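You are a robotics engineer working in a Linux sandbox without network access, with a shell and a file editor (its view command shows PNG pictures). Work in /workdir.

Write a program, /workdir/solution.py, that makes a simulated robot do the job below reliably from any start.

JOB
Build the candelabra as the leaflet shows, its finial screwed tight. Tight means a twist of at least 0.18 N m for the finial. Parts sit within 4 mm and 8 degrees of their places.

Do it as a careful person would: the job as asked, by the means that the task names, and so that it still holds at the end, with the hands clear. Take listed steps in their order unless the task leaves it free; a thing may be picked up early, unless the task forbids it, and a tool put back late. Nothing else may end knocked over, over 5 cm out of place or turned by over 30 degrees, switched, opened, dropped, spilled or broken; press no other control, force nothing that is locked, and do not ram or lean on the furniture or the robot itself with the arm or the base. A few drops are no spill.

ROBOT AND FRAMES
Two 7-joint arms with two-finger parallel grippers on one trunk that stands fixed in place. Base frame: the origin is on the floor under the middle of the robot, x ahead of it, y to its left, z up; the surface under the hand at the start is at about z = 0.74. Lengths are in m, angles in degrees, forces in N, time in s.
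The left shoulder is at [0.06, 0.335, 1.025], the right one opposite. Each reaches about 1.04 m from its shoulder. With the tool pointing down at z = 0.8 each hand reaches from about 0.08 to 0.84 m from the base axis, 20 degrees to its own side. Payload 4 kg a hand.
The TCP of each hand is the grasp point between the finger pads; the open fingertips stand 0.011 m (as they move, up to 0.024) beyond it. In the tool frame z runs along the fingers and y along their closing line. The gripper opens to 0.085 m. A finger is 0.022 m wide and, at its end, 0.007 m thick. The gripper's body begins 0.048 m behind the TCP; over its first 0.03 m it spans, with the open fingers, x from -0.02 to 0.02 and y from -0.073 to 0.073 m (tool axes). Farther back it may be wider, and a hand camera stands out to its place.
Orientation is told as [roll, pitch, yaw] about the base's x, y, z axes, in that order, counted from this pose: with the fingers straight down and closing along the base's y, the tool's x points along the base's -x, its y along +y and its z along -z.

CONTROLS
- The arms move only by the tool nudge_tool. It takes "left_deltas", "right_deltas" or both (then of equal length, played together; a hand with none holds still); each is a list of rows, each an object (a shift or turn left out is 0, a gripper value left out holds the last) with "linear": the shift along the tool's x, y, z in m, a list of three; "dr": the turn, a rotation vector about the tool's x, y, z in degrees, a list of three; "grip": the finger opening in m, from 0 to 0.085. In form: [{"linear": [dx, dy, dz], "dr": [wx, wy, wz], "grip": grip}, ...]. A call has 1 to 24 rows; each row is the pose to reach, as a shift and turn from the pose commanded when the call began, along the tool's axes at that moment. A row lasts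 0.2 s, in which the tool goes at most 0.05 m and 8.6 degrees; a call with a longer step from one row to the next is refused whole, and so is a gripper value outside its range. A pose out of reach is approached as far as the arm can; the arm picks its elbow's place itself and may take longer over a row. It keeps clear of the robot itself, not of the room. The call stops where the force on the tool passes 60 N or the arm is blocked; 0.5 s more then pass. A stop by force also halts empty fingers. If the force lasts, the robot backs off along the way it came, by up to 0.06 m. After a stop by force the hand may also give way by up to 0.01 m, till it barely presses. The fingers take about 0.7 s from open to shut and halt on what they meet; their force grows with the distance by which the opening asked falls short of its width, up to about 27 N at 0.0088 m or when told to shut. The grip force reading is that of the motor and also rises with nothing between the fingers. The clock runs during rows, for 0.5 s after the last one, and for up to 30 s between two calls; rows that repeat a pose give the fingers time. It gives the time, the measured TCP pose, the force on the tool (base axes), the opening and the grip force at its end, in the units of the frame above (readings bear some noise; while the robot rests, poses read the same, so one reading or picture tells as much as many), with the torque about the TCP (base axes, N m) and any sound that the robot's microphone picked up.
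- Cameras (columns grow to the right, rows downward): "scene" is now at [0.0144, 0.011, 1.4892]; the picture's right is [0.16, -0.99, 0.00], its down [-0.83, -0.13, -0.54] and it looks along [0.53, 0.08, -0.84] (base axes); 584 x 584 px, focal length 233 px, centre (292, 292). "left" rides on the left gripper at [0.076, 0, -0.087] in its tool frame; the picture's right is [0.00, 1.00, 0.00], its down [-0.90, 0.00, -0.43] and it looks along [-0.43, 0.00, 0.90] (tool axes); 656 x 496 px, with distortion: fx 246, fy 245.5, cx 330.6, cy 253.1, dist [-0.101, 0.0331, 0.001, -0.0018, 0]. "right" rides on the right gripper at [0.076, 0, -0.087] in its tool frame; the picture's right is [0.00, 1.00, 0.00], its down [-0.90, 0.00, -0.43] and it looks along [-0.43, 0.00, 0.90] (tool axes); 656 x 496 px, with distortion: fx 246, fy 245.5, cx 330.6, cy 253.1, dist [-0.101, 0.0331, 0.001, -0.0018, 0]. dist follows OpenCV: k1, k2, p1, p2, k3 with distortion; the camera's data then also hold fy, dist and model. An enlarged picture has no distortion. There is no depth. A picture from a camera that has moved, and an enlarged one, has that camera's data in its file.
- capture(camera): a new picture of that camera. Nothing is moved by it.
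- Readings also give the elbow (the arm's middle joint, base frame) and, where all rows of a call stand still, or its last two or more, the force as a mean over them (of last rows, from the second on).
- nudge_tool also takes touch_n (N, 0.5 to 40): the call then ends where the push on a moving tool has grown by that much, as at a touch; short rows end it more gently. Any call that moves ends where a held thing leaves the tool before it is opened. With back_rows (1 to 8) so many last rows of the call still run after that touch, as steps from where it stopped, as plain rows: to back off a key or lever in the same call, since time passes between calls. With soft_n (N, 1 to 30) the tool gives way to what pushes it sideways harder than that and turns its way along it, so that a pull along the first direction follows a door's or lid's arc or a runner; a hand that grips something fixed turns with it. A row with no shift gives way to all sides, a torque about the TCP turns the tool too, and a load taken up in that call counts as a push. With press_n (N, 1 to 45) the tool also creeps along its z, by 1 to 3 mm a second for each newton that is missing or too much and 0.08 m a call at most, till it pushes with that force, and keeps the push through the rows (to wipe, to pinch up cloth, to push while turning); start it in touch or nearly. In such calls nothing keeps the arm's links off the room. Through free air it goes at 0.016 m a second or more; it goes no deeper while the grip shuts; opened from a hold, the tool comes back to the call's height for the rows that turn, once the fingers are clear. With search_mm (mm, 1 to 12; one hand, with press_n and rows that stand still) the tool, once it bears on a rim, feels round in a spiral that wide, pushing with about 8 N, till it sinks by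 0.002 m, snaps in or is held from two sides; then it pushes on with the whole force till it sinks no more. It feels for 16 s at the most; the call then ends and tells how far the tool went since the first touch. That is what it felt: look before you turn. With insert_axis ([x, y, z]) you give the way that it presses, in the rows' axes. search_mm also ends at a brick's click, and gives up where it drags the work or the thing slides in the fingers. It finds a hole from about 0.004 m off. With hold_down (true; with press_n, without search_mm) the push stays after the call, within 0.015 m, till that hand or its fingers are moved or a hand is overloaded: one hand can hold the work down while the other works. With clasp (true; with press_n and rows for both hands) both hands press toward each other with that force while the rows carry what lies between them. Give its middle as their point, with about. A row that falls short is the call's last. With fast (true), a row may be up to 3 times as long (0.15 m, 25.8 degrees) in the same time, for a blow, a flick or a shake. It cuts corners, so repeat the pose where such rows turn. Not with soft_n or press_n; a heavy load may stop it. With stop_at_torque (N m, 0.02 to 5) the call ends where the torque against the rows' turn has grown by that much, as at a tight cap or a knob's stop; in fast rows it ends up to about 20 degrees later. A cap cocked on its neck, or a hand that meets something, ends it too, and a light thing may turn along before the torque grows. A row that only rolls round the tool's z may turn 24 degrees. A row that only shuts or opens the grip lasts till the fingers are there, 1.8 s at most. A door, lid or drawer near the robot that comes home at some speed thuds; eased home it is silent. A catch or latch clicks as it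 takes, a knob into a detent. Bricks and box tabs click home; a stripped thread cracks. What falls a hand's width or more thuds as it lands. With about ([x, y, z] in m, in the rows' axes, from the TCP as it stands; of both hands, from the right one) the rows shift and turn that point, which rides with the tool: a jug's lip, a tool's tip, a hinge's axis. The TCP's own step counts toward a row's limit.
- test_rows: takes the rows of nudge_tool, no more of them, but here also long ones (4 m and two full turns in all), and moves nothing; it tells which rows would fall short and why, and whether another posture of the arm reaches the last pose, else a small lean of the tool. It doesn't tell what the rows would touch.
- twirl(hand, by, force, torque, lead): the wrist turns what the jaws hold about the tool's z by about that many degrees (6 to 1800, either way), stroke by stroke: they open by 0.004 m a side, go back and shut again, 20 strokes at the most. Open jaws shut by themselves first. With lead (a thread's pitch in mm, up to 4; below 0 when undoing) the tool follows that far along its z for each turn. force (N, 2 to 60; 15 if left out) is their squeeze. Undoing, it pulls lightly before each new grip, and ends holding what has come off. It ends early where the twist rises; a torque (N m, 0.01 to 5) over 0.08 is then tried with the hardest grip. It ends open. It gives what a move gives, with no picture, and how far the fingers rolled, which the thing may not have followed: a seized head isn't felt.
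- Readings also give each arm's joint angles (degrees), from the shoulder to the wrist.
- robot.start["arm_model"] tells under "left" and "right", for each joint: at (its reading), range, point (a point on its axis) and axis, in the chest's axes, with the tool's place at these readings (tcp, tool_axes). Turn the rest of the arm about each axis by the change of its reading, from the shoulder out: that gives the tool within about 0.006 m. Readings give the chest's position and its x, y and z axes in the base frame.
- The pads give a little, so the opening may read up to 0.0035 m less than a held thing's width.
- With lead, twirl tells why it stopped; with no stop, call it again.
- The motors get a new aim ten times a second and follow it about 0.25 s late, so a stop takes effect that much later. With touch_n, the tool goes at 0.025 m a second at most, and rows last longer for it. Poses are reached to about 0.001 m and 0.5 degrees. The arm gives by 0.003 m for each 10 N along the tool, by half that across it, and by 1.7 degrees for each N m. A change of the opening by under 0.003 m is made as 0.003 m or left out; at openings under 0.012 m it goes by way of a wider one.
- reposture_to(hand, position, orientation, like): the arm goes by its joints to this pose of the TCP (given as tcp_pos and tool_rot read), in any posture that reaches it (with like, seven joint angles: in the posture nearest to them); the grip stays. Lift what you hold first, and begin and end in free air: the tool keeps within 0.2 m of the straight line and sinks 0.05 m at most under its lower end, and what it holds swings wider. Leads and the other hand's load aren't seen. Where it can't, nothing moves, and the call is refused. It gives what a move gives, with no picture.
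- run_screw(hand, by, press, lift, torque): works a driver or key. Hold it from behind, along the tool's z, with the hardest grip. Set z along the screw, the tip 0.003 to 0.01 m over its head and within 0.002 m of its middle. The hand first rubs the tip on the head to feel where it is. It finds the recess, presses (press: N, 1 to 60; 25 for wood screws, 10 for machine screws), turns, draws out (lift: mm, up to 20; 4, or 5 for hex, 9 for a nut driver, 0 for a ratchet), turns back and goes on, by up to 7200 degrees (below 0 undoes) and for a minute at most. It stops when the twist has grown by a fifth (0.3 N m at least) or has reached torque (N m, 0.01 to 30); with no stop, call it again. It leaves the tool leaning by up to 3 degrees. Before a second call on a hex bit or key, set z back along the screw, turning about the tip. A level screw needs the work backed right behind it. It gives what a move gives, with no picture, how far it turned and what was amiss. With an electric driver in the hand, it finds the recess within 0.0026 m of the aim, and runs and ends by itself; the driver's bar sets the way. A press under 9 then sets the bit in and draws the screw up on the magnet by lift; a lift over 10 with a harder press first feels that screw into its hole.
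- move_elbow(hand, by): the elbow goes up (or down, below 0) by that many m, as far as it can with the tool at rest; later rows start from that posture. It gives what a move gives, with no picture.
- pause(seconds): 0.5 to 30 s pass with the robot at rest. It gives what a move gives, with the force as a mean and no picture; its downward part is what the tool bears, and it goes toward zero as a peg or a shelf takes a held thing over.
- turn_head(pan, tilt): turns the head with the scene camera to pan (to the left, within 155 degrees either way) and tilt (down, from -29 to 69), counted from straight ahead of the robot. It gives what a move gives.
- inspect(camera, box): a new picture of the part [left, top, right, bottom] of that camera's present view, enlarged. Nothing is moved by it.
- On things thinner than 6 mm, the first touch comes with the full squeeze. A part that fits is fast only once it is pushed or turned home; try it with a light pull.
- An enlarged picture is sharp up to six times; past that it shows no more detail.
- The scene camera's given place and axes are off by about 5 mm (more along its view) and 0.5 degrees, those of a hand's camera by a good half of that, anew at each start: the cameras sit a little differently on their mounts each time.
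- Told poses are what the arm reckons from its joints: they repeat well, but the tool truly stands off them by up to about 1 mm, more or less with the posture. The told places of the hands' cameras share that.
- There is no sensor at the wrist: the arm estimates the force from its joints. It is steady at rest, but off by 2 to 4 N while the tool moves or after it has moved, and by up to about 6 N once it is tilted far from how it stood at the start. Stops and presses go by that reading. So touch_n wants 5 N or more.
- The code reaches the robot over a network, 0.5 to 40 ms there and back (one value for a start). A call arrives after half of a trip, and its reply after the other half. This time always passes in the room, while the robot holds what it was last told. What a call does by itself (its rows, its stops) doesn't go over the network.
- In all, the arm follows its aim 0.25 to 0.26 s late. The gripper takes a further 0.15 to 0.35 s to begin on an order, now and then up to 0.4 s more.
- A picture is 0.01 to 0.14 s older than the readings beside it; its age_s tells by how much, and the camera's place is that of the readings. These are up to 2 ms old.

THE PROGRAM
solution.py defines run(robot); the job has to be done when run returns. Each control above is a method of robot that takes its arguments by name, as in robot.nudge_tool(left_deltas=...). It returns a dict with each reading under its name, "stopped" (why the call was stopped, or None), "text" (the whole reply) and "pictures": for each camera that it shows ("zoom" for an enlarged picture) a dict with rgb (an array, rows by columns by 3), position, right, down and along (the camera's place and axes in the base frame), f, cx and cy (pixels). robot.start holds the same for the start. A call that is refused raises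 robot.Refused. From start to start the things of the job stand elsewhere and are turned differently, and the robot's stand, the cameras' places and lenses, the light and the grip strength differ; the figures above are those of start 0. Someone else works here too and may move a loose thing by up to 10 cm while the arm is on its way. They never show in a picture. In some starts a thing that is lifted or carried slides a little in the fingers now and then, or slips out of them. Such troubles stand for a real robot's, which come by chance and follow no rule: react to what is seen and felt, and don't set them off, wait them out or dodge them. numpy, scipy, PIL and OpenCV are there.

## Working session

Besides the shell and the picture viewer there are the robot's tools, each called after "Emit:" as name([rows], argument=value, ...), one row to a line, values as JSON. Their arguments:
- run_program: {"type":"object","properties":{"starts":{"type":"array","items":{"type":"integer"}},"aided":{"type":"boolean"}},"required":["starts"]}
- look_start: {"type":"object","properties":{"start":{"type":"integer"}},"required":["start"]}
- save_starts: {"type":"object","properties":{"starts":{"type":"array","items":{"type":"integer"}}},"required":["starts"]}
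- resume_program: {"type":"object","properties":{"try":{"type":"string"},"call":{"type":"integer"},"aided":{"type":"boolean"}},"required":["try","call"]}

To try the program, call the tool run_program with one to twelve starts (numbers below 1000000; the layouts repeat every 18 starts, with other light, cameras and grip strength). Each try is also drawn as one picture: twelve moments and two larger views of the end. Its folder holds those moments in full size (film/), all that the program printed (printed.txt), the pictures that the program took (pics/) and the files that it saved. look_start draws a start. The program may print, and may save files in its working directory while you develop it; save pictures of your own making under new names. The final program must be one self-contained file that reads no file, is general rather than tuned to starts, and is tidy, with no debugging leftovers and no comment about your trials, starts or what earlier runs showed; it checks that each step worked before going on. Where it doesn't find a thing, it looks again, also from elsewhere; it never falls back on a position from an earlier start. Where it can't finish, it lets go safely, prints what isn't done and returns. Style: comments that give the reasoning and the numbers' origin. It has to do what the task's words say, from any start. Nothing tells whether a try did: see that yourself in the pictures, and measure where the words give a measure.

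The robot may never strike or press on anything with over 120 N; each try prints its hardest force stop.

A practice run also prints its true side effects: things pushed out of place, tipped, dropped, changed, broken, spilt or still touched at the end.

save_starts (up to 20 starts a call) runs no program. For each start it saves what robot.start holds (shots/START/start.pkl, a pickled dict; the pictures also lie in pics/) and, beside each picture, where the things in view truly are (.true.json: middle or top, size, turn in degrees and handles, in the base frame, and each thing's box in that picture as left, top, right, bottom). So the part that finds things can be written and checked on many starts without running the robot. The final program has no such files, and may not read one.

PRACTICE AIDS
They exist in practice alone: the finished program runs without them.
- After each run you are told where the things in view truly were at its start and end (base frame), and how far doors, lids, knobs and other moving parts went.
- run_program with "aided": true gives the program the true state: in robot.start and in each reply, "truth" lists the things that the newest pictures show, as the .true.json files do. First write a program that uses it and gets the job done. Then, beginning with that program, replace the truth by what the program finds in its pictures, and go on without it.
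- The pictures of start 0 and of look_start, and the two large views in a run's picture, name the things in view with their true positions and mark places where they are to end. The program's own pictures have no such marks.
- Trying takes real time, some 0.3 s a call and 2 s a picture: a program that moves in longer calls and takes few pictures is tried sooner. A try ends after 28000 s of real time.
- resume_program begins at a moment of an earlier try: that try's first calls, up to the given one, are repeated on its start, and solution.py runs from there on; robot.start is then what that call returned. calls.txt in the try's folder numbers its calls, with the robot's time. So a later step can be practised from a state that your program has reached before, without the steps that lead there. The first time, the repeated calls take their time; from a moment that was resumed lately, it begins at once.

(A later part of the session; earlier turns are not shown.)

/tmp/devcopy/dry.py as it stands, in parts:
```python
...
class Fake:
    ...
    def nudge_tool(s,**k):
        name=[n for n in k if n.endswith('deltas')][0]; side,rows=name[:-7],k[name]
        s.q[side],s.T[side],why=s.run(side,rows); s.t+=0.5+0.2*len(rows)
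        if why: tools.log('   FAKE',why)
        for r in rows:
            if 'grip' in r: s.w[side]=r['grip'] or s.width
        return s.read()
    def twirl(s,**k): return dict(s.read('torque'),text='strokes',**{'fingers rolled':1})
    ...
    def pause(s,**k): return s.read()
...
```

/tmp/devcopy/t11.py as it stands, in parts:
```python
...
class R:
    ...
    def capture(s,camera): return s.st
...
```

```bash
cd /workdir; for r in runs/03[01]_*; do echo $r; grep TWIRL $r/log.txt | cut -c1-210 | sed -E 's/the torque against/TQ/'; done | cut -c1-190 | head -120
```

```text
runs/030_start38
[577 129] TWIRL 960.0 None [ 0.5187 -0.0078  0.922 ]
[636 129] TWIRL 720.0 None [ 0.5188 -0.0079  0.9194]
[698 129] TWIRL 502.0 the twist at the wrist rose to the torque asked for [ 0.5193 -0.0079  0.9163]
[710 129] TWIRL 17.0 the twist at the wrist rose to the torque asked for [ 0.5197 -0.0081  0.9165]
[727 129] TWIRL last 90.0 None : 2
runs/030_start40
[396 81] TWIRL 890.0 None [ 0.6193 -0.0257  0.9259]
[468 81] TWIRL 900.0 None [ 0.6194 -0.0256  0.9242]
[519 81] TWIRL 373.0 the twist at the wrist rose to the torque asked for [ 0.6194 -0.0258  0.9229]
[531 81] TWIRL 1.0 the twist at the wrist rose to the torque asked for [ 0.6192 -0.0258  0.9231]
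[544 81] TWIRL last 15.0 the twist at the wrist rose to the torque asked for : 2 stopped: the twist at the wrist rose to the torque asked for
runs/030_start41
[289 43] TWIRL 1020.0 None [0.4552 0.0111 0.9238]
[361 43] TWIRL 900.0 None [0.4549 0.0117 0.9225]
[400 43] TWIRL 270.0 the twist at the wrist rose to the torque asked for [0.4551 0.0113 0.9227]
[411 43] TWIRL 2.0 the twist at the wrist rose to the torque asked for [0.4551 0.0112 0.9226]
[420 43] TWIRL last 90.0 None : 2
runs/030_start42
[308 47] TWIRL 990.0 None [ 0.3707 -0.0461  0.9235]
[369 47] TWIRL 720.0 None [ 0.3706 -0.0462  0.9213]
[423 47] TWIRL 476.0 the twist at the wrist rose to the torque asked for [ 0.3705 -0.0462  0.9202]
[435 47] TWIRL 2.0 the twist at the wrist rose to the torque asked for [ 0.3705 -0.0461  0.9203]
[444 47] TWIRL last 90.0 None : 2
runs/030_start43
[354 64] TWIRL 1030.0 None [0.5097 0.0431 0.9226]
[425 64] TWIRL 890.0 None [0.5094 0.0437 0.9206]
[463 64] TWIRL 244.0 the twist at the wrist rose to the torque asked for [0.5096 0.0433 0.9195]
[475 64] TWIRL 1.0 the twist at the wrist rose to the torque asked for [0.5095 0.0436 0.9197]
[484 64] TWIRL last 90.0 None : 2
runs/030_start44
[260 32] TWIRL 860.0 None [0.6179 0.034  0.9234]
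[319 32] TWIRL 720.0 None [0.6178 0.0342 0.9219]
[384 33] TWIRL 579.0 the twist at the wrist rose to the torque asked for [0.6176 0.0341 0.92  ]
[396 33] TWIRL 2.0 the twist at the wrist rose to the torque asked for [0.6176 0.0344 0.9201]
[405 33] TWIRL last 90.0 None : 2
runs/030_start45
[406 108] TWIRL 930.0 None [0.674  0.1115 0.9228]
[465 108] TWIRL 730.0 None [0.6739 0.1113 0.9208]
[519 108] TWIRL 502.0 the twist at the wrist rose to the torque asked for [0.6736 0.1116 0.9196]
[531 108] TWIRL 1.0 the twist at the wrist rose to the torque asked for [0.6736 0.1114 0.9199]
[543 108] TWIRL last 1.0 the twist at the wrist rose to the torque asked for : 2 stopped: the twist at the wrist rose to the torque asked for
runs/030_start46
[318 55] TWIRL 1020.0 None [ 0.4906 -0.0328  0.9224]
[377 55] TWIRL 710.0 None [ 0.4908 -0.0331  0.9205]
[437 55] TWIRL 450.0 the twist at the wrist rose to the torque asked for [ 0.4907 -0.0325  0.9198]
[450 55] TWIRL 12.0 the twist at the wrist rose to the torque asked for [ 0.4908 -0.0323  0.9201]
[460 55] TWIRL last 90.0 None : 2
runs/031_start45
[319 46] TWIRL 900.0 None [0.6064 0.0482 0.9232]
[379 46] TWIRL 710.0 None [0.6069 0.0479 0.922 ]
[444 46] TWIRL 553.0 the twist at the wrist rose to the torque asked for [0.6066 0.048  0.9204]
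[456 46] TWIRL 0.0 the twist at the wrist rose to the torque asked for [0.6066 0.0481 0.9206]
[468 46] TWIRL last 1.0 the twist at the wrist rose to the torque asked for : 2 stopped: the twist at the wrist rose to the torque asked for
runs/031_start47
[292 45] TWIRL 870.0 None [0.5787 0.073  0.9193]
[351 45] TWIRL 720.0 None [0.5788 0.0729 0.9173]
[417 45] TWIRL 579.0 the twist at the wrist rose to the torque asked for [0.5781 0.0733 0.9165]
[429 45] TWIRL 1.0 the twist at the wrist rose to the torque asked for [0.5781 0.0733 0.9167]
[441 45] TWIRL last 8.0 the twist at the wrist rose to the torque asked for : 2 stopped: the twist at the wrist rose to the torque asked for
runs/031_start48
[287 48] TWIRL 1000.0 None [0.636  0.061  0.9201]
[347 48] TWIRL 710.0 None [0.6361 0.0612 0.9175]
[400 48] TWIRL 476.0 the twist at the wrist rose to the torque asked for [0.6355 0.0616 0.9162]
[412 48] TWIRL 2.0 the twist at the wrist rose to the torque asked for [0.6356 0.0616 0.9167]
[422 48] TWIRL last 90.0 None : 2
runs/031_start49
[274 48] TWIRL 1020.0 None [ 0.3852 -0.0252  0.9201]
[346 48] TWIRL 900.0 None [ 0.385  -0.0252  0.9176]
[384 48] TWIRL 245.0 the twist at the wrist rose to the torque asked for [ 0.3852 -0.0252  0.9171]
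[396 48] TWIRL 1.0 the twist at the wrist rose to the torque asked for [ 0.385  -0.0256  0.9173]
[405 48] TWIRL last 90.0 None : 2
runs/031_start50
[255 36] TWIRL 890.0 None [0.567  0.0994 0.9233]
[327 36] TWIRL 900.0 None [0.5666 0.0995 0.9204]
[381 36] TWIRL 392.0 the twist at the wrist rose to the torque asked for [0.5672 0.099  0.9191]
[428 36] TWIRL 195.0 the twist at the wrist rose to the torque asked for [0.5673 0.0995 0.919 ]
[480 36] TWIRL 485.0 the twist at the wrist rose to the torque asked for [0.5671 0.0993 0.9192]
[540 36] TWIRL 501.0 None [0.5644 0.1001 0.9196]
[602 36] TWIRL 307.0 None [0.5665 0.0992 0.9195]
[664 56] TWIRL 28.0 the twist at the wrist rose to the torque asked for [0.5663 0.0999 0.9191]
[672 56] TWIRL last 90.0 None : 2
runs/031_start51
[408 73] TWIRL 920.0 None [0.613  0.0399 0.9239]
[468 73] TWIRL 720.0 None [0.6129 0.0395 0.9214]
[530 73] TWIRL 541.0 the twist at the wrist rose to the torque asked for [0.6126 0.0398 0.9211]
[542 73] TWIRL 1.0 the twist at the wrist rose to the torque asked for [0.6127 0.0397 0.9213]
[552 73] TWIRL last 90.0 None : 2
runs/031_start52
[350 68] TWIRL 1010.0 None [ 0.5442 -0.0209  0.9222]
[409 68] TWIRL 720.0 None [ 0.5441 -0.0211  0.9203]
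[461 68] TWIRL 450.0 the twist at the wrist rose to the torque asked for [ 0.5441 -0.0214  0.92  ]
[472 68] TWIRL 2.0 the twist at the wrist rose to the torque asked for [ 0.5441 -0.0214  0.9202]
[482 68] TWIRL last 90.0 None : 2
runs/031_start53
[355 65] TWIRL 860.0 None [0.4986 0.0711 0.9237]
[428 65] TWIRL 900.0 None [0.4989 0.0709 0.9211]
[481 65] TWIRL 419.0 the twist at the wrist rose to the torque asked for [0.4985 0.0703 0.9197]
[494 65] TWIRL 16.0 the twist at the wrist rose to the torque asked for [0.4988 0.0707 0.9199]
[503 65] TWIRL last 90.0 None : 2
```

```bash
cd /workdir; grep -v -E "kept|CHECKPOINT" /tmp/dry55.txt | cut -c1-170 | head -70; cat dev/dry.py
```

```text
15 plan ball left tilt 30 30 roll 19 69 open 0.067 0.067 cost 1.22 to [0.577 0.126 0.8  ] True rise 0.008
19 plan ball left tilt 30 30 roll 19 69 open 0.067 0.067 cost 0.88 to [0.577 0.126 0.8  ] True rise 0.008
23   gripped 0.049 [2.0, 44.0, -20.0, 122.0, -10.0, 39.0, -34.0]
31 plan hub left tilt 0 0 roll 79 79 open 0.078 0.078 cost 0.76 to [0.577 0.126 0.85 ] True rise 0.008
33 plan hub left tilt 0 0 roll 79 79 open 0.078 0.078 cost 0.69 to [0.577 0.126 0.85 ] True rise 0.008
37   gripped 0.06 [10.0, 38.0, 1.0, 117.0, -2.0, 25.0, -71.0]
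46 Looking again: no finial can be taken
46 TROUBLE no finial can be taken
58 Looking again: no finial can be taken
58 TROUBLE no finial can be taken
69 Looking again: no finial can be taken
69 TROUBLE no finial can be taken
81 Looking again: no finial can be taken
81 TROUBLE no finial can be taken
92 Looking again: no finial can be taken
92 TROUBLE no finial can be taken
103 Looking again: no finial can be taken
103 TROUBLE no finial can be taken
115 Looking again: no finial can be taken
115 TROUBLE no finial can be taken
126 Looking again: no finial can be taken
126 TROUBLE no finial can be taken
137 Looking again: no finial can be taken
137 TROUBLE no finial can be taken
148 Looking again: no finial can be taken
148 TROUBLE no finial can be taken
160 Looking again: no finial can be taken
160 TROUBLE no finial can be taken
171 Looking again: no finial can be taken
171 TROUBLE no finial can be taken
182 Looking again: no finial can be taken
182 TROUBLE no finial can be taken
194 Looking again: no finial can be taken
194 TROUBLE no finial can be taken
198 Not done: place the finial, place the arm, place the arm, place the arm, place the arm, place the dish, place the dish, place the dish, place the dish, place the cand
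"""Dry run of the planner: no vision, the robot replaced by min-norm IK."""
import sys,os,traceback
os.environ['OMP_NUM_THREADS']=os.environ['OPENBLAS_NUM_THREADS']='1'
sys.path.insert(0,'/workdir/dev')
import tools
from tools import *
import k1
cv2.setNumThreads(1)
LIM=np.array(k1.model['left']['range']); 
def track(side,q,T):
    q=np.array(q,float)
    for _ in range(25):
        E,J,P=k1.fk(side,q); e=np.r_[T[:3,3]-E[:3,3],np.radians(rotation_vector(T[:3,:3]@E[:3,:3].T))]
        if np.linalg.norm(e)<3e-4: break
        d=np.degrees(J.T@np.linalg.solve(J@J.T+1e-3*np.eye(6),e)); q=np.clip(q+d*min(1,15/abs(d).max()),LIM[:,0],LIM[:,1])
    return q,np.linalg.norm(e[:3])<0.004 and np.linalg.norm(e[3:])<0.03,P
class Fake:
    class Refused(Exception): pass
    def __init__(s):
        s.q={k:np.array(k1.model[k]['at']) for k in('left','right')}; s.T={k:k1.fk(k,s.q[k])[0] for k in s.q}; s.w={k:FULL for k in s.q}; s.t=0; s.width=0.03; s.start=s.read(); s.resets=0
    def read(s,stopped=None):
        r={'time':s.t,'stopped':stopped}
        for k in s.q:
            r[k+'_tcp_pos']=s.T[k][:3,3].copy(); r[k+'_tool_rot']=Rotation.from_matrix(s.T[k][:3,:3]@DOWN).as_euler('xyz',degrees=True)
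            r[k+'_gripper_width']=s.w[k]; r[k+'_joint angles']=np.round(s.q[k]).tolist(); r[k+'_elbow']=k1.fk(k,s.q[k])[2][3]; r[k+'_wrist_force']=0
        return r
    def capture(s,camera):
        T=s.T.get(camera,np.eye(4)); return {'pictures':{camera:dict(position=T[:3,3],right=T[:3,0],down=T[:3,1],along=T[:3,2])}}
    def run(s,side,rows):
        q,T0,T=s.q[side],s.T[side],s.T[side]
        for n,r in enumerate(rows):
            N=T0@pose(r.get('linear',(0,0,0)),Rotation.from_rotvec(r.get('dr',(0,0,0)),degrees=True).as_matrix())
            for S in steps([T,N],0.04,10):
                q2,ok,P=track(side,q,S)
                if np.linalg.norm(P[5]-(0.06,-0.335*(1 if side=='left' else -1),1.025))<0.15: return q,T,f'(row {n}/{len(rows)} other arm'
                if not ok: return q2,k1.fk(side,q2)[0],f'(row {n}/{len(rows)} short {np.round(q2)}'
                q=q2
            T=N
        return q,T,None
    def test_rows(s,**k):
        (name,rows),=k.items(); side=name[:-7]; return {side+' hand would fall short':s.run(side,rows)[2]}
    def nudge_tool(s,**k):
        name=[n for n in k if n.endswith('deltas')][0]; side,rows=name[:-7],k[name]
        s.q[side],s.T[side],why=s.run(side,rows); s.t+=0.5+0.2*len(rows)
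        if why: tools.log('   FAKE',why)
        for r in rows:
            if 'grip' in r: s.w[side]=r['grip'] or s.width
        return s.read()
    def twirl(s,**k): return dict(s.read('torque'),text='strokes',**{'fingers rolled':1})
    def turn_head(s,**k): return s.read()
    def pause(s,**k): return s.read()
    def reposture_to(s,hand,position,orientation,like):
        T=pose(position,Rotation.from_euler('xyz',orientation,degrees=True).as_matrix()@DOWN)
        s.q[hand],s.T[hand]=track(hand,like,T)[0],T; s.resets+=1; return s.read()
    def move_elbow(s,hand,by):
        q=s.q[hand]; T=s.T[hand]; s.resets+=1
        for _ in range(200):
            E,J,P=k1.fk(hand,q); n=np.linalg.svd(J)[2][-1]; dz=k1.fk(hand,q+n*0.1)[2][3,2]-P[3,2]
            q2,ok,P2=track(hand,q+np.sign(dz)*n*2,T)
            if not ok or P2[3,2]<=P[3,2]: break
            q=q2
        s.q[hand]=q; return s.read()
class Dry(Job):
    def prepare(j):
        for h in j.hands: j.travel(h,h.park)
        things,j.table=j.layout; j.things=[Thing(SH[n],T.copy()) for n,T in things]; j.places[0].part=j.loose(FOOT)[0]
        j.foot.T=pose(np.r_[j.foot.T[:2,3],TABLE]); j.ready=True
    def head_view(j):
        for h in j.hands: j.travel(h,h.park)
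    def find_fixtures(j,v): pass
    def find_parts(j,*a): return []
    def measure_turn(j,v): pass
    def sweep(j,*a): pass
    def close_look(j,hand,thing): thing.examined=True
    def in_hand(j,*a): return True
    def measure(j,*a,**k): pass
    def sighting(j,views,place):
        return (j.nearest_turn(place.part,place.T),True) if place.part else (None,False)
    def lower(j,hand,goal,entry):
        put=goal@inverse(hand.hold); hand.move([shifted(put,Z*(entry+0.02)),put],0.03)
    def first_plan(j,*a,**k):
        p=Job.first_plan(j,*a,**k)
        if p: j.robot.width=p.grip.width
        return p
Hand.look=lambda *a:None
LAY=pickle.load(open('/workdir/dev/layouts.pkl','rb'))
def perturbed(layout,seed):
    """Shuffle the loose things about and shift the whole a little."""
    rng=np.random.default_rng(seed); things=[Thing(SH[n],T.copy()) for n,T in layout[0]]
    for t in things:
        if t.shape in FURNITURE or t.shape is CANDLE or t.cloud[:,2].min()>TABLE+0.003: continue
        tree=cKDTree(np.concatenate([o.cloud for o in things if o is not t])[:,:2])
        for _ in range(20):
            T=pose(along(rng.uniform(0,360))*rng.uniform(0,0.1))@turn(Z,rng.uniform(0,360),t.middle)@t.T; c=apply(T,t.shape.cloud)
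            if tree.query(c[:,:2])[0].min()>0.012 and c[:,0].min()>0.24 and c[:,0].max()<0.9 and abs(c[:,1]).max()<0.62: t.T=T; break
    return [(t.shape.name,t.T) for t in things],layout[1]
def kept_layout(run):
    st=pickle.load(open(sorted(glob.glob(f'/workdir/runs/{run}/state*.pkl'),key=lambda f:int(f.split('state')[1][:-4]))[0],'rb')); return [(n,pose((.384,.34,.74)) if n=='ball' else T) for n,T in st['things']],st['table']
def dry(s,verbose=False):
    lines=[]; r=Fake()
    def lg(*a):
        lines.append(f'{r.t:.0f} '+' '.join(map(str,a)))
        if verbose: print(lines[-1],flush=True)
    tools.log=lg; tools.checkpoint=lambda j:None; tools.posture_text=lambda h:str(h.joints); tools.print=lambda *a:lg(*a)
    j=Dry(r); j.layout=LAY[s%18] if s<18 else perturbed(LAY[s%18],s) if s!=45 else kept_layout('030_start45'); t=time.process_time()
    try: j.build()
    except Exception: lg(traceback.format_exc())
    open(f'/tmp/dry{s}.txt','w').write('\n'.join(lines)+'\n')
    n=lambda w:sum(w in l for l in lines)
    print(s,'built',len(j.built),'picks',n('gripped'),'trouble',n('TROUBLE'),'why',n('why'),'nocarry',n('no carry'),'resets',r.resets,'t',round(r.t),'cpu',round(time.process_time()-t),'EXC' if n('Traceback') else '',flush=True)
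    return j
if __name__=='__main__':
    def f(s): dry(s)
    with multiprocessing.Pool(2) as p: p.map(f,[int(a) for a in sys.argv[1:]] or sorted(LAY),1)
```

```bash
cd /workdir; grep -n twirl runs/031_start50/calls.txt | cut -c1-200; sed -n '/twirl/,+0p' runs/031_start50/calls.txt | wc -l; ls runs/031_start50 | head -80 | tr '\n' ' '; cat runs/031_start50/printed.txt | tail -5
```

```text
132:132 255.2 s twirl
133:133 327.1 s twirl
134:134 381.2 s twirl
135:135 428.1 s twirl
136:136 479.8 s twirl
137:137 540.1 s twirl
138:138 602.5 s twirl
166:166 663.8 s twirl
167:167 672.5 s twirl
9
calls.txt film film.png k001_head.jpg k001_head.pkl k002_cal.jpg k002_cal.pkl k003_cal.jpg k003_cal.pkl k004_cal.jpg k004_cal.pkl k005_cal.jpg k005_cal.pkl k006_cal.jpg k006_cal.pkl k007_cal.jpg k007_cal.pkl k008_cal.jpg k008_cal.pkl k009_cal.jpg k009_cal.pkl k010_look_ball.jpg k010_look_ball.pkl k011_over_foot.jpg k011_over_foot.pkl k012_seated_ball.jpg k012_seated_ball.pkl k013_look_hub.jpg k013_look_hub.pkl k014_over_foot.jpg k014_over_foot.pkl k015_seated_hub.jpg k015_seated_hub.pkl k016_look_finial.jpg k016_look_finial.pkl k017_down_finial.jpg k017_down_finial.pkl k018_look_finial.jpg k018_look_finial.pkl k019_over_foot.jpg k019_over_foot.pkl k020_over_hub.jpg k020_over_hub.pkl k021_seated_finial.jpg k021_seated_finial.pkl k022_head.jpg k022_head.pkl k023_over_foot.jpg k023_over_foot.pkl k024_over_hub.jpg k024_over_hub.pkl k025_seated_finial.jpg k025_seated_finial.pkl k026_over_hub.jpg k026_over_hub.pkl k027_over_hub.jpg k027_over_hub.pkl k028_seated_finial.jpg k028_seated_finial.pkl k029_look_arm.jpg k029_look_arm.pkl k030_pairA.jpg k030_pairA.pkl k031_pairB.jpg k031_pairB.pkl k032_over_hub.jpg k032_over_hub.pkl k033_seated_arm.jpg k033_seated_arm.pkl k034_look_arm.jpg k034_look_arm.pkl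 k035_pairA.jpg k035_pairA.pkl k036_pairB.jpg k036_pairB.pkl k037_over_hub.jpg k037_over_hub.pkl k038_seated_arm.jpg k038_seated_arm.pkl k039_look_arm.jpg Looking again: the finial isn't tight
The candelabra is built.
```

```bash
cd /workdir; cat dev/src/20_shapes.py dev/src/25_gripper.py dev/src/10_geometry.py
```

```text
# ---------------------------------------------------------------- shapes of the things

def lathe(profile, sides=48, at=(0, 0, 0)):
    """Rings of (radius, height), listed with the material to their left."""
    a = np.arange(sides) * 2 * np.pi / sides
    return np.array([np.c_[r * np.cos(a), r * np.sin(a), np.full(sides, z)] for r, z in profile]) + at


def prism(profile, at=(0, 0, 0)):
    """Rectangular rings of (half length, half width, height)."""
    return np.array([[(a, b, z), (-a, b, z), (-a, -b, z), (a, -b, z)] for a, b, z in profile]) + at


def block(length, width, bottom, top, at=(0, 0, 0)):
    a, b = length / 2, width / 2
    return prism([(0, 0, bottom), (a, b, bottom), (a, b, top), (0, 0, top)], at)


def tube(path, radius, sides=24):
    """A round bar along a path of (x, z)."""
    centre = np.array([(x, 0, z) for x, z in path], float)
    legs = unit(np.diff(centre, axis=0))
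    across = np.cross(Y, unit(np.r_[legs[:1], legs] + np.r_[legs, legs[-1:]]))
    a = np.arange(sides)[:, None] * 2 * np.pi / sides
    return np.array([c + radius * (np.cos(a) * u + np.sin(a) * Y) for c, u in zip(centre, across)])


class Shape:
    """A surface made of stacks of rings (mm), kept as short pieces of edge and as points.

    An edge shows in a picture where one of its two faces turns away from the camera, or where
    they meet in a crease. `unseen` stacks, such as clear glass, count for collisions alone.
    """

    def __init__(self, name, stuff, stacks, unseen=(), pitch=1.2, crease=42):
        self.name, self.stuff, self.pitch = name, stuff, pitch * MM
        stacks = [np.asarray(s, float) * MM for s in stacks]
        edges = np.concatenate([self._edges(s) for s in stacks])
        start, run, left, right = edges.transpose(1, 0, 2)
        length = np.linalg.norm(run, axis=1)
        pieces = np.ceil(length / self.pitch - 1e-6).astype(int)
        owner = np.repeat(np.arange(len(pieces)), pieces)
        share = (np.arange(len(owner)) - np.repeat(np.cumsum(pieces) - pieces, pieces) + 0.5) / pieces[owner]
        self.points = start[owner] + share[:, None] * run[owner]
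        self.tangents, self.lengths = unit(run)[owner], length[owner] / pieces[owner]
        self.left, self.right = left[owner], right[owner]
        self.crease = np.sum(self.left * self.right, axis=1) < np.cos(np.radians(crease))
        self.skin = np.concatenate([self._skin(s) for s in stacks])
        hull = np.concatenate([self.skin] + [self._skin(np.asarray(s, float) * MM) for s in unseen])
        self.cloud = thinned(hull, 2.5 * self.pitch)
        self.centre = (hull.min(0) + hull.max(0)) / 2
        self.radius = np.linalg.norm(hull - self.centre, axis=1).max()
        self.rims = {}

    @staticmethod
    def _edges(V):
        """Start, run and the two face normals of each edge of a stack."""
        W = np.roll(V, -1, axis=1)
        N = unit(np.cross(W[1:] - V[:-1], V[1:] - W[:-1]))
        round_ = np.stack([V, W - V, np.r_[N[:1], N], np.r_[N, N[-1:]]], axis=2)
        upward = np.stack([V[:-1], V[1:] - V[:-1], np.roll(N, 1, axis=1), N], axis=2)
        return np.r_[round_.reshape(-1, 4, 3), upward.reshape(-1, 4, 3)]

    def _skin(self, V):
        points = []
        for lower, upper in zip(V[:-1], V[1:]):
            for s in np.linspace(0, 1, 2 + int(np.linalg.norm(upper - lower, axis=1).max() / self.pitch)):
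                ring = lower + s * (upper - lower)
                run = np.roll(ring, -1, axis=0) - ring
                count = 1 + int(np.linalg.norm(run, axis=1).max() / self.pitch)
                points += [ring + run * k / count for k in range(count)]
        return thinned(np.concatenate(points), 0.7 * self.pitch)


def socket(quarter):
    mouth = prism([(6.4, 5.3, 26), (6.1, 5, 26), (5.2, 4.1, 25), (5.2, 4.1, 20)], (20.6, 0, 0))
    return mouth @ rot(Z, 90 * quarter).T


# All sizes are in mm, measured on enlarged pictures of the parts. Each part's origin is the
# middle of its underside (for an arm: of its peg), with z up as it is built in.
FOOT = Shape("foot", "brass", [
    lathe([(0, 0), (70, 0), (70, 6.9), (50.4, 17), (50.4, 17.7), (30, 26), (11, 40), (11, 50), (17.1, 55.2),
           (17.1, 59.7), (4, 59.7)], 72),
    lathe([(4, 59.7), (4, 147), (3, 148), (0, 148)], 24)], pitch=1.6)
BALL = Shape("ball", "glass", [
    lathe([(4.4, 1.5), (5.9, 0), (14, 0), (14, 4), (21, 12), (25, 21), (25, 29), (21, 38), (14, 46), (14, 50),
           (5.9, 50), (4.4, 48.5), (4.4, 47)], 12)], crease=15)
HUB = Shape("hub", "brass", [
    lathe([(0, 0), (23, 0), (29.7, 6), (29.7, 26), (4.4, 26), (4.4, 20)], 72), *map(socket, range(4))])
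FINIAL = Shape("finial", "brass", [
    lathe([(4.4, 4), (4.4, 1.3), (5.7, 0), (10.5, 0), (10.5, 16), (9.5, 16)]),
    lathe([(10.5, 16), (7.5, 20.2), (13, 28.3), (13, 42.5), (1.7, 60), (0, 60)], 8)], crease=25)
ARM = Shape("arm", "brass", [
    block(9.9, 7.7, 0, 20.6), block(12, 12, 20.6, 31.5),
    tube([(1.5, 30), (9.7, 42), (18.8, 45.3), (27.9, 44.8), (40.3, 33.7), (50.9, 15), (66.2, 6.1), (82.6, 10.5),
          (90.5, 22.7), (91, 29)], 4.8),
    lathe([(5, 27.2), (18, 33.7), (18, 35.8), (13.4, 35.8), (13.4, 59.3), (12.7, 60), (11.3, 60), (10.3, 59),
           (10.3, 45)], at=(91, 0, 0))])
DISH = Shape("dish", "gilt", [lathe([(26.5, 17), (26.5, 15.3), (29.7, 15.3), (29.7, 17), (26.5, 17)], 72)],
             [lathe([(14, 0), (20, 0), (29.5, 8), (29.5, 15)])])
CANDLE = Shape("candle", "wax", [
    lathe([(0, 0), (9, 0), (10, 1), (10, 100), (2.2, 103.7), (5, 112), (0.8, 128), (0, 128)], 36)])

# The things that are no part of the candelabra, and must stay where they are.
RACK = Shape("rack", "wood", [block(240, 140, 0, 4), block(240, 32, 4, 26, (0, 44.6, 0)),
                              block(240, 15.5, 4, 9, (0, -23.4, 0))], pitch=3)
BLOCK = Shape("block", "wood", [block(230, 44, 0, 31)], pitch=2.5)
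LEAFLET = Shape("leaflet", "gilt", [block(3, 424, 0, 302) @ rot(Y, 30).T],
                [np.array([[(a, 212, z), (b, 212, z), (b, -212, z), (a, -212, z)] for a, b, z in
                           ((220, 0, 0), (155, 150, 262))])], pitch=4)

ROUND = range(0, 360, 15)
for S, rests, unrest, choices, marks in [
        (FOOT, [(Z, [0])], spread((5, 5, 0.3), 0.1), 1, [(0, 0, 0)]),
        (BALL, [(Z, [0, 10, 20])], spread((4, 4, 0.5), (0.3, 0.3, 8)), 3, [(0, 0, 0)]),
        (HUB, [(Z, range(0, 90, 15))], spread((4, 4, 0.5), (0.3, 0.3, 10)), 3, [(30, 0, 0)]),
        (FINIAL, [(Z, [0]), (rot(Z, 22.5) @ X, ROUND)], spread((4, 4, 0.5), (5, 5, 10)), 6, [(0, 0, 0), (0, 0, 60)]),
        (ARM, [(rot(X, lean) @ Z, ROUND) for lean in (0, -22, 22, -85, 85)], spread(4, 10), 10, [(0, 0, 0), (91, 0, 60)]),
        (DISH, [(Z, [0])], spread((4, 4, 0.5), 0.3), 2, [(0, 0, 0)]),
        (CANDLE, [(Z, [0]), (X, ROUND)], spread(4, (1, 1, 5)), 4, [(0, 0, 0), (0, 0, 128)]),
        (RACK, [(Z, range(0, 360, 12))], spread((5, 5, 0.5), (0.1, 0.1, 3)), 4, [(100, 0, 0)]),
        (BLOCK, [(Z, range(0, 180, 10))], spread((5, 5, 0.5), (0.1, 0.1, 3)), 2, [(100, 0, 0)]),
        (LEAFLET, [(Z, range(-60, 61, 10))], spread((8, 8, 0.5), (0.1, 0.1, 3)), 1, [(0, 100, 0), (0, -100, 0)])]:
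    S.rests, S.unrest, S.choices, S.marks = rests, unrest, choices, np.array(marks) * MM
    S.upright, S.least, S.good = Z, 0.15, 0.6
ARM.upright = rot(Y, -2.3) @ Z
BALL.least, BALL.good = 0.1, 0.5


# ---------------------------------------------------------------- the gripper's shape

FULL = 0.085                           # the widest opening
CAMERA = np.array([0.076, 0, -0.087])  # the hand camera's place in the tool frame


def fingertip(opening):
    """How far the tips stand beyond the TCP. They swing on 57 mm links: 11 mm open, 24 mm shut."""
    return np.sqrt(0.05715 ** 2 - (opening / 2 - 0.005) ** 2) - 0.0328


def finger_boxes(opening):
    """Boxes (low corner, high corner; tool frame) round the pads, their links and the palm."""
    y, tip = opening / 2, fingertip(opening)
    side = [((-0.011, y, tip - 0.038), (0.011, y + 0.0075, tip)),
            ((-0.009, y + 0.007, tip - 0.038), (0.009, y + 0.015, tip - 0.006)),
            ((-0.020, y - 0.001, tip - 0.052), (0.020, y + 0.034, tip - 0.036)),
            ((-0.020, 0.75 * y, -0.048), (0.020, y / 2 + 0.054, tip - 0.052))]
    boxes = side + [((a, -e, c), (d, -b, f)) for (a, b, c), (d, e, f) in side]
    return np.array(boxes + [((-0.02, -0.073, -0.1), (0.02, 0.073, -0.048))])


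def hand_boxes(opening):
    """The same with the camera, the fittings and the wrist, as the other hand's camera sees them."""
    rest = np.array([((38, -16, -128), (99, 16, -83)), ((-57, -20, -121), (-29, 20, -82)),
                     ((-38, -38, -240), (38, 38, -100)), ((30, -56, -166), (79, 56, -140)),
                     ((-50, -50, -355), (50, 50, -240))]) * MM
    return np.r_[finger_boxes(opening), rest]


def gap(boxes, T, points, most=0.03):
    """How far boxes at a pose stay from points, up to `most`; below 0 if they hold any."""
    local = apply(inverse(T), points)
    local = local[np.all((local > boxes[:, 0].min(0) - most) & (local < boxes[:, 1].max(0) + most), axis=1)]
    for low, high in boxes:
        most = np.maximum(low - local, local - high).max(1).min(initial=most)
    return most


def headroom(boxes, T):
    """How far boxes at a pose stay above the table."""
    return np.minimum(boxes[:, 0] * T[2, :3], boxes[:, 1] * T[2, :3]).sum(1).min() + T[2, 3] - TABLE
import contextlib
import copy
import heapq
import itertools

import cv2
import numpy as np
from scipy.spatial import ConvexHull, cKDTree
from scipy.spatial.transform import Rotation

MM = 0.001
TABLE = 0.74                      # height of the table top, from the task
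X, Y, Z = np.eye(3)
DOWN = np.diag([-1.0, 1.0, -1.0])  # the tool's axes at roll = pitch = yaw = 0


# ---------------------------------------------------------------- poses (4 x 4 matrices)

def unit(v):
    v = np.asarray(v, float)
    return v / (np.linalg.norm(v, axis=-1, keepdims=True) + 1e-12)


def pose(position=(0, 0, 0), axes=np.eye(3)):
    T = np.eye(4)
    T[:3, :3], T[:3, 3] = axes, position
    return T


def rot(axis, degrees):
    return cv2.Rodrigues(unit(axis) * np.radians(degrees))[0]


def turn(axis, degrees, about=(0, 0, 0)):
    R = rot(axis, degrees)
    return pose(about - R @ about, R)


def inverse(T):
    return pose(-T[:3, :3].T @ T[:3, 3], T[:3, :3].T)


def apply(T, points):
    return np.asarray(points) @ T[:3, :3].T + T[:3, 3]


def shifted(T, by):
    return pose(T[:3, 3] + by, T[:3, :3])


def rotation_vector(R):
    """In degrees."""
    return Rotation.from_matrix(R[:3, :3]).as_rotvec(degrees=True)


def angle(a, b):
    return np.degrees(np.arccos(np.clip(unit(a) @ unit(b), -1, 1)))


def swing(a, b):
    """The least rotation that takes direction a to direction b."""
    axis = np.cross(a, b)
    return rot(axis if np.linalg.norm(axis) > 1e-9 else np.cross(a, [0.6, 0.48, 0.64]), angle(a, b))


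def heading(v):
    return np.degrees(np.arctan2(v[1], v[0]))


def along(degrees):
    return rot(Z, degrees) @ X


def nudged(T, x, frame):
    """T shifted by x[:3] and turned by x[3:] (radians) along and about the axes of a frame."""
    step = pose(x[:3], cv2.Rodrigues(np.asarray(x[3:6], float))[0])
    return frame @ step @ inverse(frame) @ T


def spread(mm, degrees):
    """Six standard deviations for nudged()."""
    return np.r_[np.broadcast_to(mm, 3) * MM, np.radians(np.broadcast_to(degrees, 3))]


def thinned(points, spacing):
    _, keep = np.unique(np.round(points / spacing).astype(int), axis=0, return_index=True)
    return points[keep]
```

```bash
cd /workdir; cat > solution.py <<'EOF'
import numpy as np
def run(robot):
    s=robot.start
    side='left' if abs(s['left_tcp_pos'][1])<0.4 else 'right'
    print(side, s['text'][:600])
    def n(rows,**k):
        r=robot.nudge_tool(**{side+'_deltas':rows},**k); return r
    def show(tag,r): print(tag, r[side+'_tool_rot'], r[side+'_ft_torque'], r[side+'_gripper_width'], r[side+'_finger_force'], r['stopped'])
    show('open',robot.pause(seconds=1))
    show('shut',n([{'grip':0.0}]))
    show('shut',robot.pause(seconds=1))
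    for k in range(14):
        show('+4',n([{'dr':[0,0,4]}]*4))
    show('open',n([{'grip':0.04}]))
    show('open',robot.pause(seconds=1))
    r=robot.twirl(hand=side,by=90,force=20,torque=0.45,lead=1.25); print(r['text'][-300:])
    show('open',robot.pause(seconds=1))
    show('shut',n([{'grip':0.0}]))
    for k in range(16):
        show('-4',n([{'dr':[0,0,-4]}]*4))
EOF
```

```text
(no output)
```

Emit:
resume_program(try="031_start50", call=134)

```text
start 50: the program ran to its end; ended at 448 s after 38 calls; force stops 0; side effects: cd finial is still touched; picture: runs/032_start50/film.png
truly, at the start (base frame, m): candelabra foot middle [0.567, 0.099, 0.814], turned -136.0 degrees; crystal ball middle [0.483, 0.325, 0.765], turned 23.0 degrees; arm hub middle [0.609, 0.313, 0.753], turned -85.0 degrees; candle arm middle [0.493, -0.226, 0.769], turned -107.0 degrees; drip dish middle [0.429, 0.429, 0.749], turned -84.0 degrees; taper candle middle [0.515, 0.487, 0.81], turned -90.0 degrees; candle arm middle [0.56, -0.122, 0.778], turned -86.0 degrees; drip dish middle [0.576, 0.402, 0.749], turned -104.0 degrees; taper candle middle [0.573, 0.487, 0.81], turned -90.0 degrees; candle arm middle [0.668, -0.168, 0.772], turned 45.0 degrees; drip dish middle [0.694, 0.374, 0.749], turned -21.0 degrees; taper candle middle [0.631, 0.486, 0.81], turned -90.0 degrees; candle arm middle [0.78, 0.115, 0.768], turned -56.0 degrees; drip dish middle [0.7, 0.279, 0.749], turned -79.0 degrees; taper candle middle [0.689, 0.486, 0.81], turned -90.0 degrees; finial middle [0.771, 0.223, 0.753], turned -77.0 degrees
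truly, at the end (base frame, m): candelabra foot middle [0.567, 0.099, 0.814], turned -137.0 degrees; crystal ball middle [0.567, 0.099, 0.825], turned 74.0 degrees; arm hub middle [0.567, 0.099, 0.863], turned -71.0 degrees; candle arm middle [0.493, -0.226, 0.769], turned -107.0 degrees; drip dish middle [0.429, 0.429, 0.749], turned -84.0 degrees; taper candle middle [0.515, 0.487, 0.81], turned -90.0 degrees; candle arm middle [0.56, -0.122, 0.778], turned -86.0 degrees; drip dish middle [0.576, 0.402, 0.749], turned -104.0 degrees; taper candle middle [0.573, 0.487, 0.81], turned -90.0 degrees; candle arm middle [0.668, -0.168, 0.772], turned 45.0 degrees; drip dish middle [0.694, 0.374, 0.749], turned -21.0 degrees; taper candle middle [0.631, 0.486, 0.81], turned -90.0 degrees; candle arm middle [0.78, 0.115, 0.768], turned -56.0 degrees; drip dish middle [0.7, 0.279, 0.749], turned -79.0 degrees; taper candle middle [0.689, 0.486, 0.81], turned -90.0 degrees; finial middle [0.567, 0.099, 0.906], turned -115.0 degrees
_finger_force: 0.0
right_joint angle
open [0.3, -0.5, 100.0] [-0.23, -0.16, -0.02] 0.0385 0.1 None
shut [0.3, -0.5, 99.9] [-0.24, -0.18, -0.05] 0.0255 24.0 None
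shut [0.3, -0.5, 100.0] [-0.26, -0.16, -0.03] 0.0255 24.0 None
+4 [0.2, -0.5, 96.6] [-0.15, -0.15, 0.21] 0.0255 23.6 None
+4 [0.5, -0.6, 92.3] [-0.07, -0.26, 0.19] 0.0255 24.1 None
+4 [0.3, -0.2, 88.2] [0.01, 0.01, 0.17] 0.0255 23.6 None
+4 [0.5, -0.2, 84.5] [0.05, 0.03, 0.19] 0.0255 24.2 None
+4 [0.3, -0.3, 80.4] [-0.15, -0.03, 0.25] 0.0255 24.1 None
+4 [0.5, -0.3, 76.5] [-0.08, -0.07, 0.28] 0.0255 23.8 None
+4 [0.4, -0.4, 72.6] [-0.07, -0.17, 0.32] 0.0255 23.8 None
+4 [0.5, -0.3, 68.5] [-0.07, -0.17, 0.28] 0.0255 24.0 None
+4 [0.6, -0.2, 64.4] [-0.09, -0.21, 0.23] 0.0255 23.5 None
+4 [0.5, -0.3, 60.4] [-0.02, -0.11, 0.2] 0.0255 23.7 None
+4 [0.6, -0.2, 56.6] [-0.05, -0.17, 0.23] 0.0255 24.1 None
+4 [0.6, 0.0, 52.2] [-0.17, -0.13, 0.13] 0.0255 23.2 None
+4 [0.5, -0.1, 48.5] [-0.08, -0.19, 0.22] 0.0255 23.7 None
+4 [0.6, 0.3, 44.5] [-0.03, -0.28, 0.21] 0.0255 23.7 None
open [0.6, 0.3, 44.0] [0.12, -0.34, 0.04] 0.0405 0.0 None
open [0.6, 0.3, 44.0] [0.12, -0.31, 0.03] 0.0405 0.0 None
 0.0851
right_finger_force: 0.0
right_joint angles: [-54.3, 28.0, 26.6, 58.0, -12.3, 96.3, 9.5]
right_elbow: [0.1722, -0.496, 1.3951]
chest position: [-0.0001, -0.0001, 1.0249]
chest axes: [[1.0, 0.0, 0.0], [0.0, 1.0, 0.0], [0.0, 0.0, 1.0]]
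head pan, tilt: [3.0, 55.9]
fingers rolled: 90.0
strokes: 2
open [0.3, 0.4, 14.5] [-0.05, 0.0, 0.05] 0.0385 0.1 None
shut [0.3, 0.4, 14.5] [-0.06, -0.01, 0.05] 0.0255 24.1 None
-4 [0.2, 0.4, 18.4] [-0.25, 0.13, -0.1] 0.0255 23.4 None
-4 [0.2, 0.5, 22.5] [-0.05, 0.18, -0.13] 0.0255 24.0 None
-4 [0.4, 0.4, 26.3] [-0.05, 0.09, -0.2] 0.0255 23.8 None
-4 [0.3, 0.5, 30.3] [-0.03, 0.01, -0.24] 0.0255 23.8 None
-4 [0.5, 0.3, 34.3] [-0.11, 0.06, -0.23] 0.0255 23.8 None
-4 [0.4, 0.4, 38.4] [-0.12, -0.1, -0.15] 0.0255 23.4 None
-4 [0.5, 0.2, 42.5] [-0.13, -0.08, -0.13] 0.0255 24.2 None
-4 [0.4, 0.2, 46.2] [0.12, -0.23, -0.15] 0.0255 23.7 None
-4 [0.3, 0.3, 50.3] [-0.02, -0.06, -0.2] 0.0255 24.3 None
-4 [0.5, 0.1, 54.3] [0.11, -0.13, -0.26] 0.0255 24.0 None
-4 [0.5, 0.1, 58.3] [0.09, -0.2, -0.16] 0.0255 24.1 None
-4 [0.4, 0.1, 62.3] [0.1, -0.17, -0.19] 0.0255 23.9 None
-4 [0.4, 0.1, 66.5] [0.11, -0.25, -0.18] 0.0255 23.9 None
-4 [0.4, 0.1, 70.3] [0.03, -0.27, -0.07] 0.0255 23.8 None
-4 [0.4, -0.1, 74.6] [0.0, -0.08, -0.03] 0.0255 23.5 None
-4 [0.4, -0.1, 78.7] [0.0, 0.09, 0.01] 0.0255 23.5 None
```

```bash
cd /workdir; cat > solution.py <<'EOF'
import numpy as np
def run(robot):
    s=robot.start
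    side='left' if abs(s['left_tcp_pos'][1])<0.4 else 'right'
    out=open('log.txt','w')
    def n(rows,**k):
        r=robot.nudge_tool(**{side+'_deltas':rows},**k); return r
    def show(tag,r):
        t=robot.capture(camera='scene')['truth']
        f=[x for x in t if 'finial' in x['name']]; h=[x for x in t if 'hub' in x['name']]; ft=[x for x in t if 'foot' in x['name']]
        if tag=='first': print(f,file=out)
        y=lambda l: l and [v for k,v in l[0].items() if 'yaw' in k or 'turn' in k]
        print(tag, r[side+'_tool_rot'][2], r[side+'_ft_torque'][2], r[side+'_gripper_width'], r[side+'_finger_force'], 'fin',y(f),'hub',y(h),'foot',y(ft),r.get('fingers rolled',''),r['stopped'] or '',file=out,flush=True)
    show('first',robot.pause(seconds=1))
    show('shut',n([{'grip':0.0}]))
    for k in range(12):
        show('+5',n([{'dr':[0,0,5]}]*4))
    show('open',n([{'grip':0.04}]))
    r=robot.twirl(hand=side,by=90,force=60,torque=0.45,lead=1.25); show('twirl',r)
    r=robot.twirl(hand=side,by=180,force=60,torque=1.0,lead=1.25); show('twirl',r)
    show('shut',n([{'grip':0.0}]))
    for k in range(20):
        show('-4',n([{'dr':[0,0,-4]}]*4))
    for k in range(20):
        show('+4',n([{'dr':[0,0,4]}]*4))
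EOF
```

```text
(no output)
```

Emit:
resume_program(try="031_start50", call=134, aided=true)

```text
start 50: the program ran to its end; ended at 496 s after 116 calls; force stops 0; side effects: cd finial is still touched; picture: runs/033_start50/film.png
truly, at the start (base frame, m): candelabra foot middle [0.567, 0.099, 0.814], turned -136.0 degrees; crystal ball middle [0.483, 0.325, 0.765], turned 23.0 degrees; arm hub middle [0.609, 0.313, 0.753], turned -85.0 degrees; candle arm middle [0.493, -0.226, 0.769], turned -107.0 degrees; drip dish middle [0.429, 0.429, 0.749], turned -84.0 degrees; taper candle middle [0.515, 0.487, 0.81], turned -90.0 degrees; candle arm middle [0.56, -0.122, 0.778], turned -86.0 degrees; drip dish middle [0.576, 0.402, 0.749], turned -104.0 degrees; taper candle middle [0.573, 0.487, 0.81], turned -90.0 degrees; candle arm middle [0.668, -0.168, 0.772], turned 45.0 degrees; drip dish middle [0.694, 0.374, 0.749], turned -21.0 degrees; taper candle middle [0.631, 0.486, 0.81], turned -90.0 degrees; candle arm middle [0.78, 0.115, 0.768], turned -56.0 degrees; drip dish middle [0.7, 0.279, 0.749], turned -79.0 degrees; taper candle middle [0.689, 0.486, 0.81], turned -90.0 degrees; finial middle [0.771, 0.223, 0.753], turned -77.0 degrees
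truly, at the end (base frame, m): candelabra foot middle [0.567, 0.099, 0.814], turned -137.0 degrees; crystal ball middle [0.567, 0.099, 0.825], turned 72.0 degrees; arm hub middle [0.567, 0.099, 0.863], turned -73.0 degrees; candle arm middle [0.493, -0.226, 0.769], turned -107.0 degrees; drip dish middle [0.429, 0.429, 0.749], turned -84.0 degrees; taper candle middle [0.515, 0.487, 0.81], turned -90.0 degrees; candle arm middle [0.56, -0.122, 0.778], turned -86.0 degrees; drip dish middle [0.576, 0.402, 0.749], turned -104.0 degrees; taper candle middle [0.573, 0.487, 0.81], turned -90.0 degrees; candle arm middle [0.668, -0.168, 0.772], turned 45.0 degrees; drip dish middle [0.694, 0.374, 0.749], turned -21.0 degrees; taper candle middle [0.631, 0.486, 0.81], turned -90.0 degrees; candle arm middle [0.78, 0.115, 0.768], turned -56.0 degrees; drip dish middle [0.7, 0.279, 0.749], turned -79.0 degrees; taper candle middle [0.689, 0.486, 0.81], turned -90.0 degrees; finial middle [0.567, 0.099, 0.906], turned -144.0 degrees
```

```bash
cd /workdir; cat runs/033_start50/log.txt | cut -c1-400
```

```text
[{'name': 'finial', 'centre': [0.567, 0.099, 0.906], 'size': [0.026, 0.026, 0.06], 'yaw': -139.0, 'tilt': 0, 'foot_top_z': [0.876, 0.936]}]
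first 100.0 -0.02 0.0385 0.1 fin [-139.0] hub [-71.0] foot [-137.0]  
shut 99.9 -0.05 0.0255 24.0 fin [-139.0] hub [-71.0] foot [-137.0]  
+5 95.6 0.19 0.0255 23.7 fin [-141.0] hub [-71.0] foot [-137.0]  
+5 90.5 0.26 0.0255 23.5 fin [-141.0] hub [-71.0] foot [-137.0]  
+5 85.5 0.22 0.0255 23.7 fin [-141.0] hub [-71.0] foot [-137.0]  
+5 80.2 0.24 0.0255 23.9 fin [-142.0] hub [-71.0] foot [-137.0]  
+5 75.4 0.19 0.0255 23.7 fin [-142.0] hub [-71.0] foot [-137.0]  
+5 70.5 0.24 0.0255 23.9 fin [-142.0] hub [-71.0] foot [-137.0]  
+5 65.4 0.26 0.0255 23.4 fin [-142.0] hub [-72.0] foot [-137.0]  
+5 60.5 0.29 0.0255 23.9 fin [-143.0] hub [-72.0] foot [-137.0]  
+5 55.5 0.21 0.0255 23.8 fin [-143.0] hub [-72.0] foot [-137.0]  
+5 50.5 0.14 0.0255 24.1 fin [-143.0] hub [-72.0] foot [-137.0]  
+5 45.5 0.17 0.0255 23.5 fin [-143.0] hub [-72.0] foot [-137.0]  
+5 40.7 0.19 0.0255 23.7 fin [-144.0] hub [-72.0] foot [-137.0]  
open 40.2 0.02 0.0405 0.1 fin [-144.0] hub [-72.0] foot [-137.0]  
twirl 10.6 0.11 0.0385 0.1 fin [-145.0] hub [-73.0] foot [-137.0] 90.0 
twirl 11.1 -0.08 0.0385 0.0 fin [-146.0] hub [-74.0] foot [-137.0] 180.0 
shut 11.2 -0.06 0.0255 23.9 fin [-146.0] hub [-74.0] foot [-137.0]  
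-4 14.5 -0.24 0.0255 23.4 fin [-146.0] hub [-73.0] foot [-137.0]  
-4 18.7 -0.14 0.0255 23.4 fin [-146.0] hub [-73.0] foot [-137.0]  
-4 22.9 -0.18 0.0255 24.5 fin [-146.0] hub [-73.0] foot [-137.0]  
-4 26.8 -0.31 0.0255 23.5 fin [-145.0] hub [-73.0] foot [-137.0]  
-4 30.6 -0.32 0.0255 24.2 fin [-145.0] hub [-73.0] foot [-137.0]  
-4 34.6 -0.31 0.0255 24.0 fin [-144.0] hub [-73.0] foot [-137.0]  
-4 38.6 -0.25 0.0255 23.8 fin [-144.0] hub [-72.0] foot [-137.0]  
-4 42.8 -0.23 0.0255 23.7 fin [-144.0] hub [-72.0] foot [-137.0]  
-4 46.6 -0.22 0.0255 23.9 fin [-144.0] hub [-72.0] foot [-137.0]  
-4 50.7 -0.18 0.0255 23.7 fin [-143.0] hub [-72.0] foot [-137.0]  
-4 54.7 -0.19 0.0255 23.9 fin [-143.0] hub [-72.0] foot [-137.0]  
-4 58.7 -0.2 0.0255 24.2 fin [-143.0] hub [-72.0] foot [-137.0]  
-4 62.7 -0.17 0.0255 23.7 fin [-142.0] hub [-71.0] foot [-137.0]  
-4 66.5 -0.22 0.0255 24.0 fin [-142.0] hub [-71.0] foot [-137.0]  
-4 70.7 -0.2 0.0255 23.8 fin [-140.0] hub [-71.0] foot [-137.0]  
-4 74.7 -0.18 0.0255 24.0 fin [-136.0] hub [-71.0] foot [-137.0]  
-4 78.9 -0.09 0.0255 23.6 fin [-132.0] hub [-71.0] foot [-137.0]  
-4 82.7 -0.06 0.0255 23.3 fin [-128.0] hub [-71.0] foot [-137.0]  
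-4 86.8 -0.08 0.0255 24.4 fin [-124.0] hub [-70.0] foot [-137.0]  
-4 91.0 -0.08 0.0255 23.7 fin [-120.0] hub [-70.0] foot [-137.0]  
+4 87.2 0.07 0.0255 23.8 fin [-124.0] hub [-70.0] foot [-137.0]  
+4 83.2 0.06 0.0255 24.3 fin [-127.0] hub [-71.0] foot [-137.0]  
+4 79.3 0.15 0.0255 23.7 fin [-130.0] hub [-71.0] foot [-137.0]  
+4 75.1 0.15 0.0255 24.0 fin [-133.0] hub [-71.0] foot [-137.0]  
+4 71.1 0.11 0.0255 24.0 fin [-136.0] hub [-71.0] foot [-137.0]  
+4 67.0 0.16 0.0255 24.0 fin [-138.0] hub [-71.0] foot [-137.0]  
+4 63.2 0.19 0.0255 23.4 fin [-140.0] hub [-71.0] foot [-137.0]  
+4 59.3 0.12 0.0255 24.1 fin [-140.0] hub [-72.0] foot [-137.0]  
+4 55.4 0.13 0.0255 23.3 fin [-141.0] hub [-72.0] foot [-137.0]  
+4 51.0 0.07 0.0255 23.5 fin [-141.0] hub [-72.0] foot [-137.0]  
+4 47.3 0.1 0.0255 24.0 fin [-141.0] hub [-72.0] foot [-137.0]  
+4 43.3 0.1 0.0255 23.9 fin [-141.0] hub [-72.0] foot [-137.0]  
+4 39.2 0.05 0.0255 23.7 fin [-142.0] hub [-72.0] foot [-137.0]  
+4 35.1 0.03 0.0255 23.5 fin [-142.0] hub [-72.0] foot [-137.0]  
+4 31.1 -0.02 0.0255 23.1 fin [-142.0] hub [-73.0] foot [-137.0]  
+4 27.3 0.06 0.0255 23.6 fin [-143.0] hub [-73.0] foot [-137.0]  
+4 23.5 0.03 0.0255 23.2 fin [-143.0] hub [-73.0] foot [-137.0]  
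+4 19.3 0.11 0.0255 24.4 fin [-143.0] hub [-73.0] foot [-137.0]  
+4 15.3 0.16 0.0255 23.7 fin [-143.0] hub [-73.0] foot [-137.0]  
+4 11.2 0.11 0.0255 24.0 fin [-144.0] hub [-73.0] foot [-137.0]  
```

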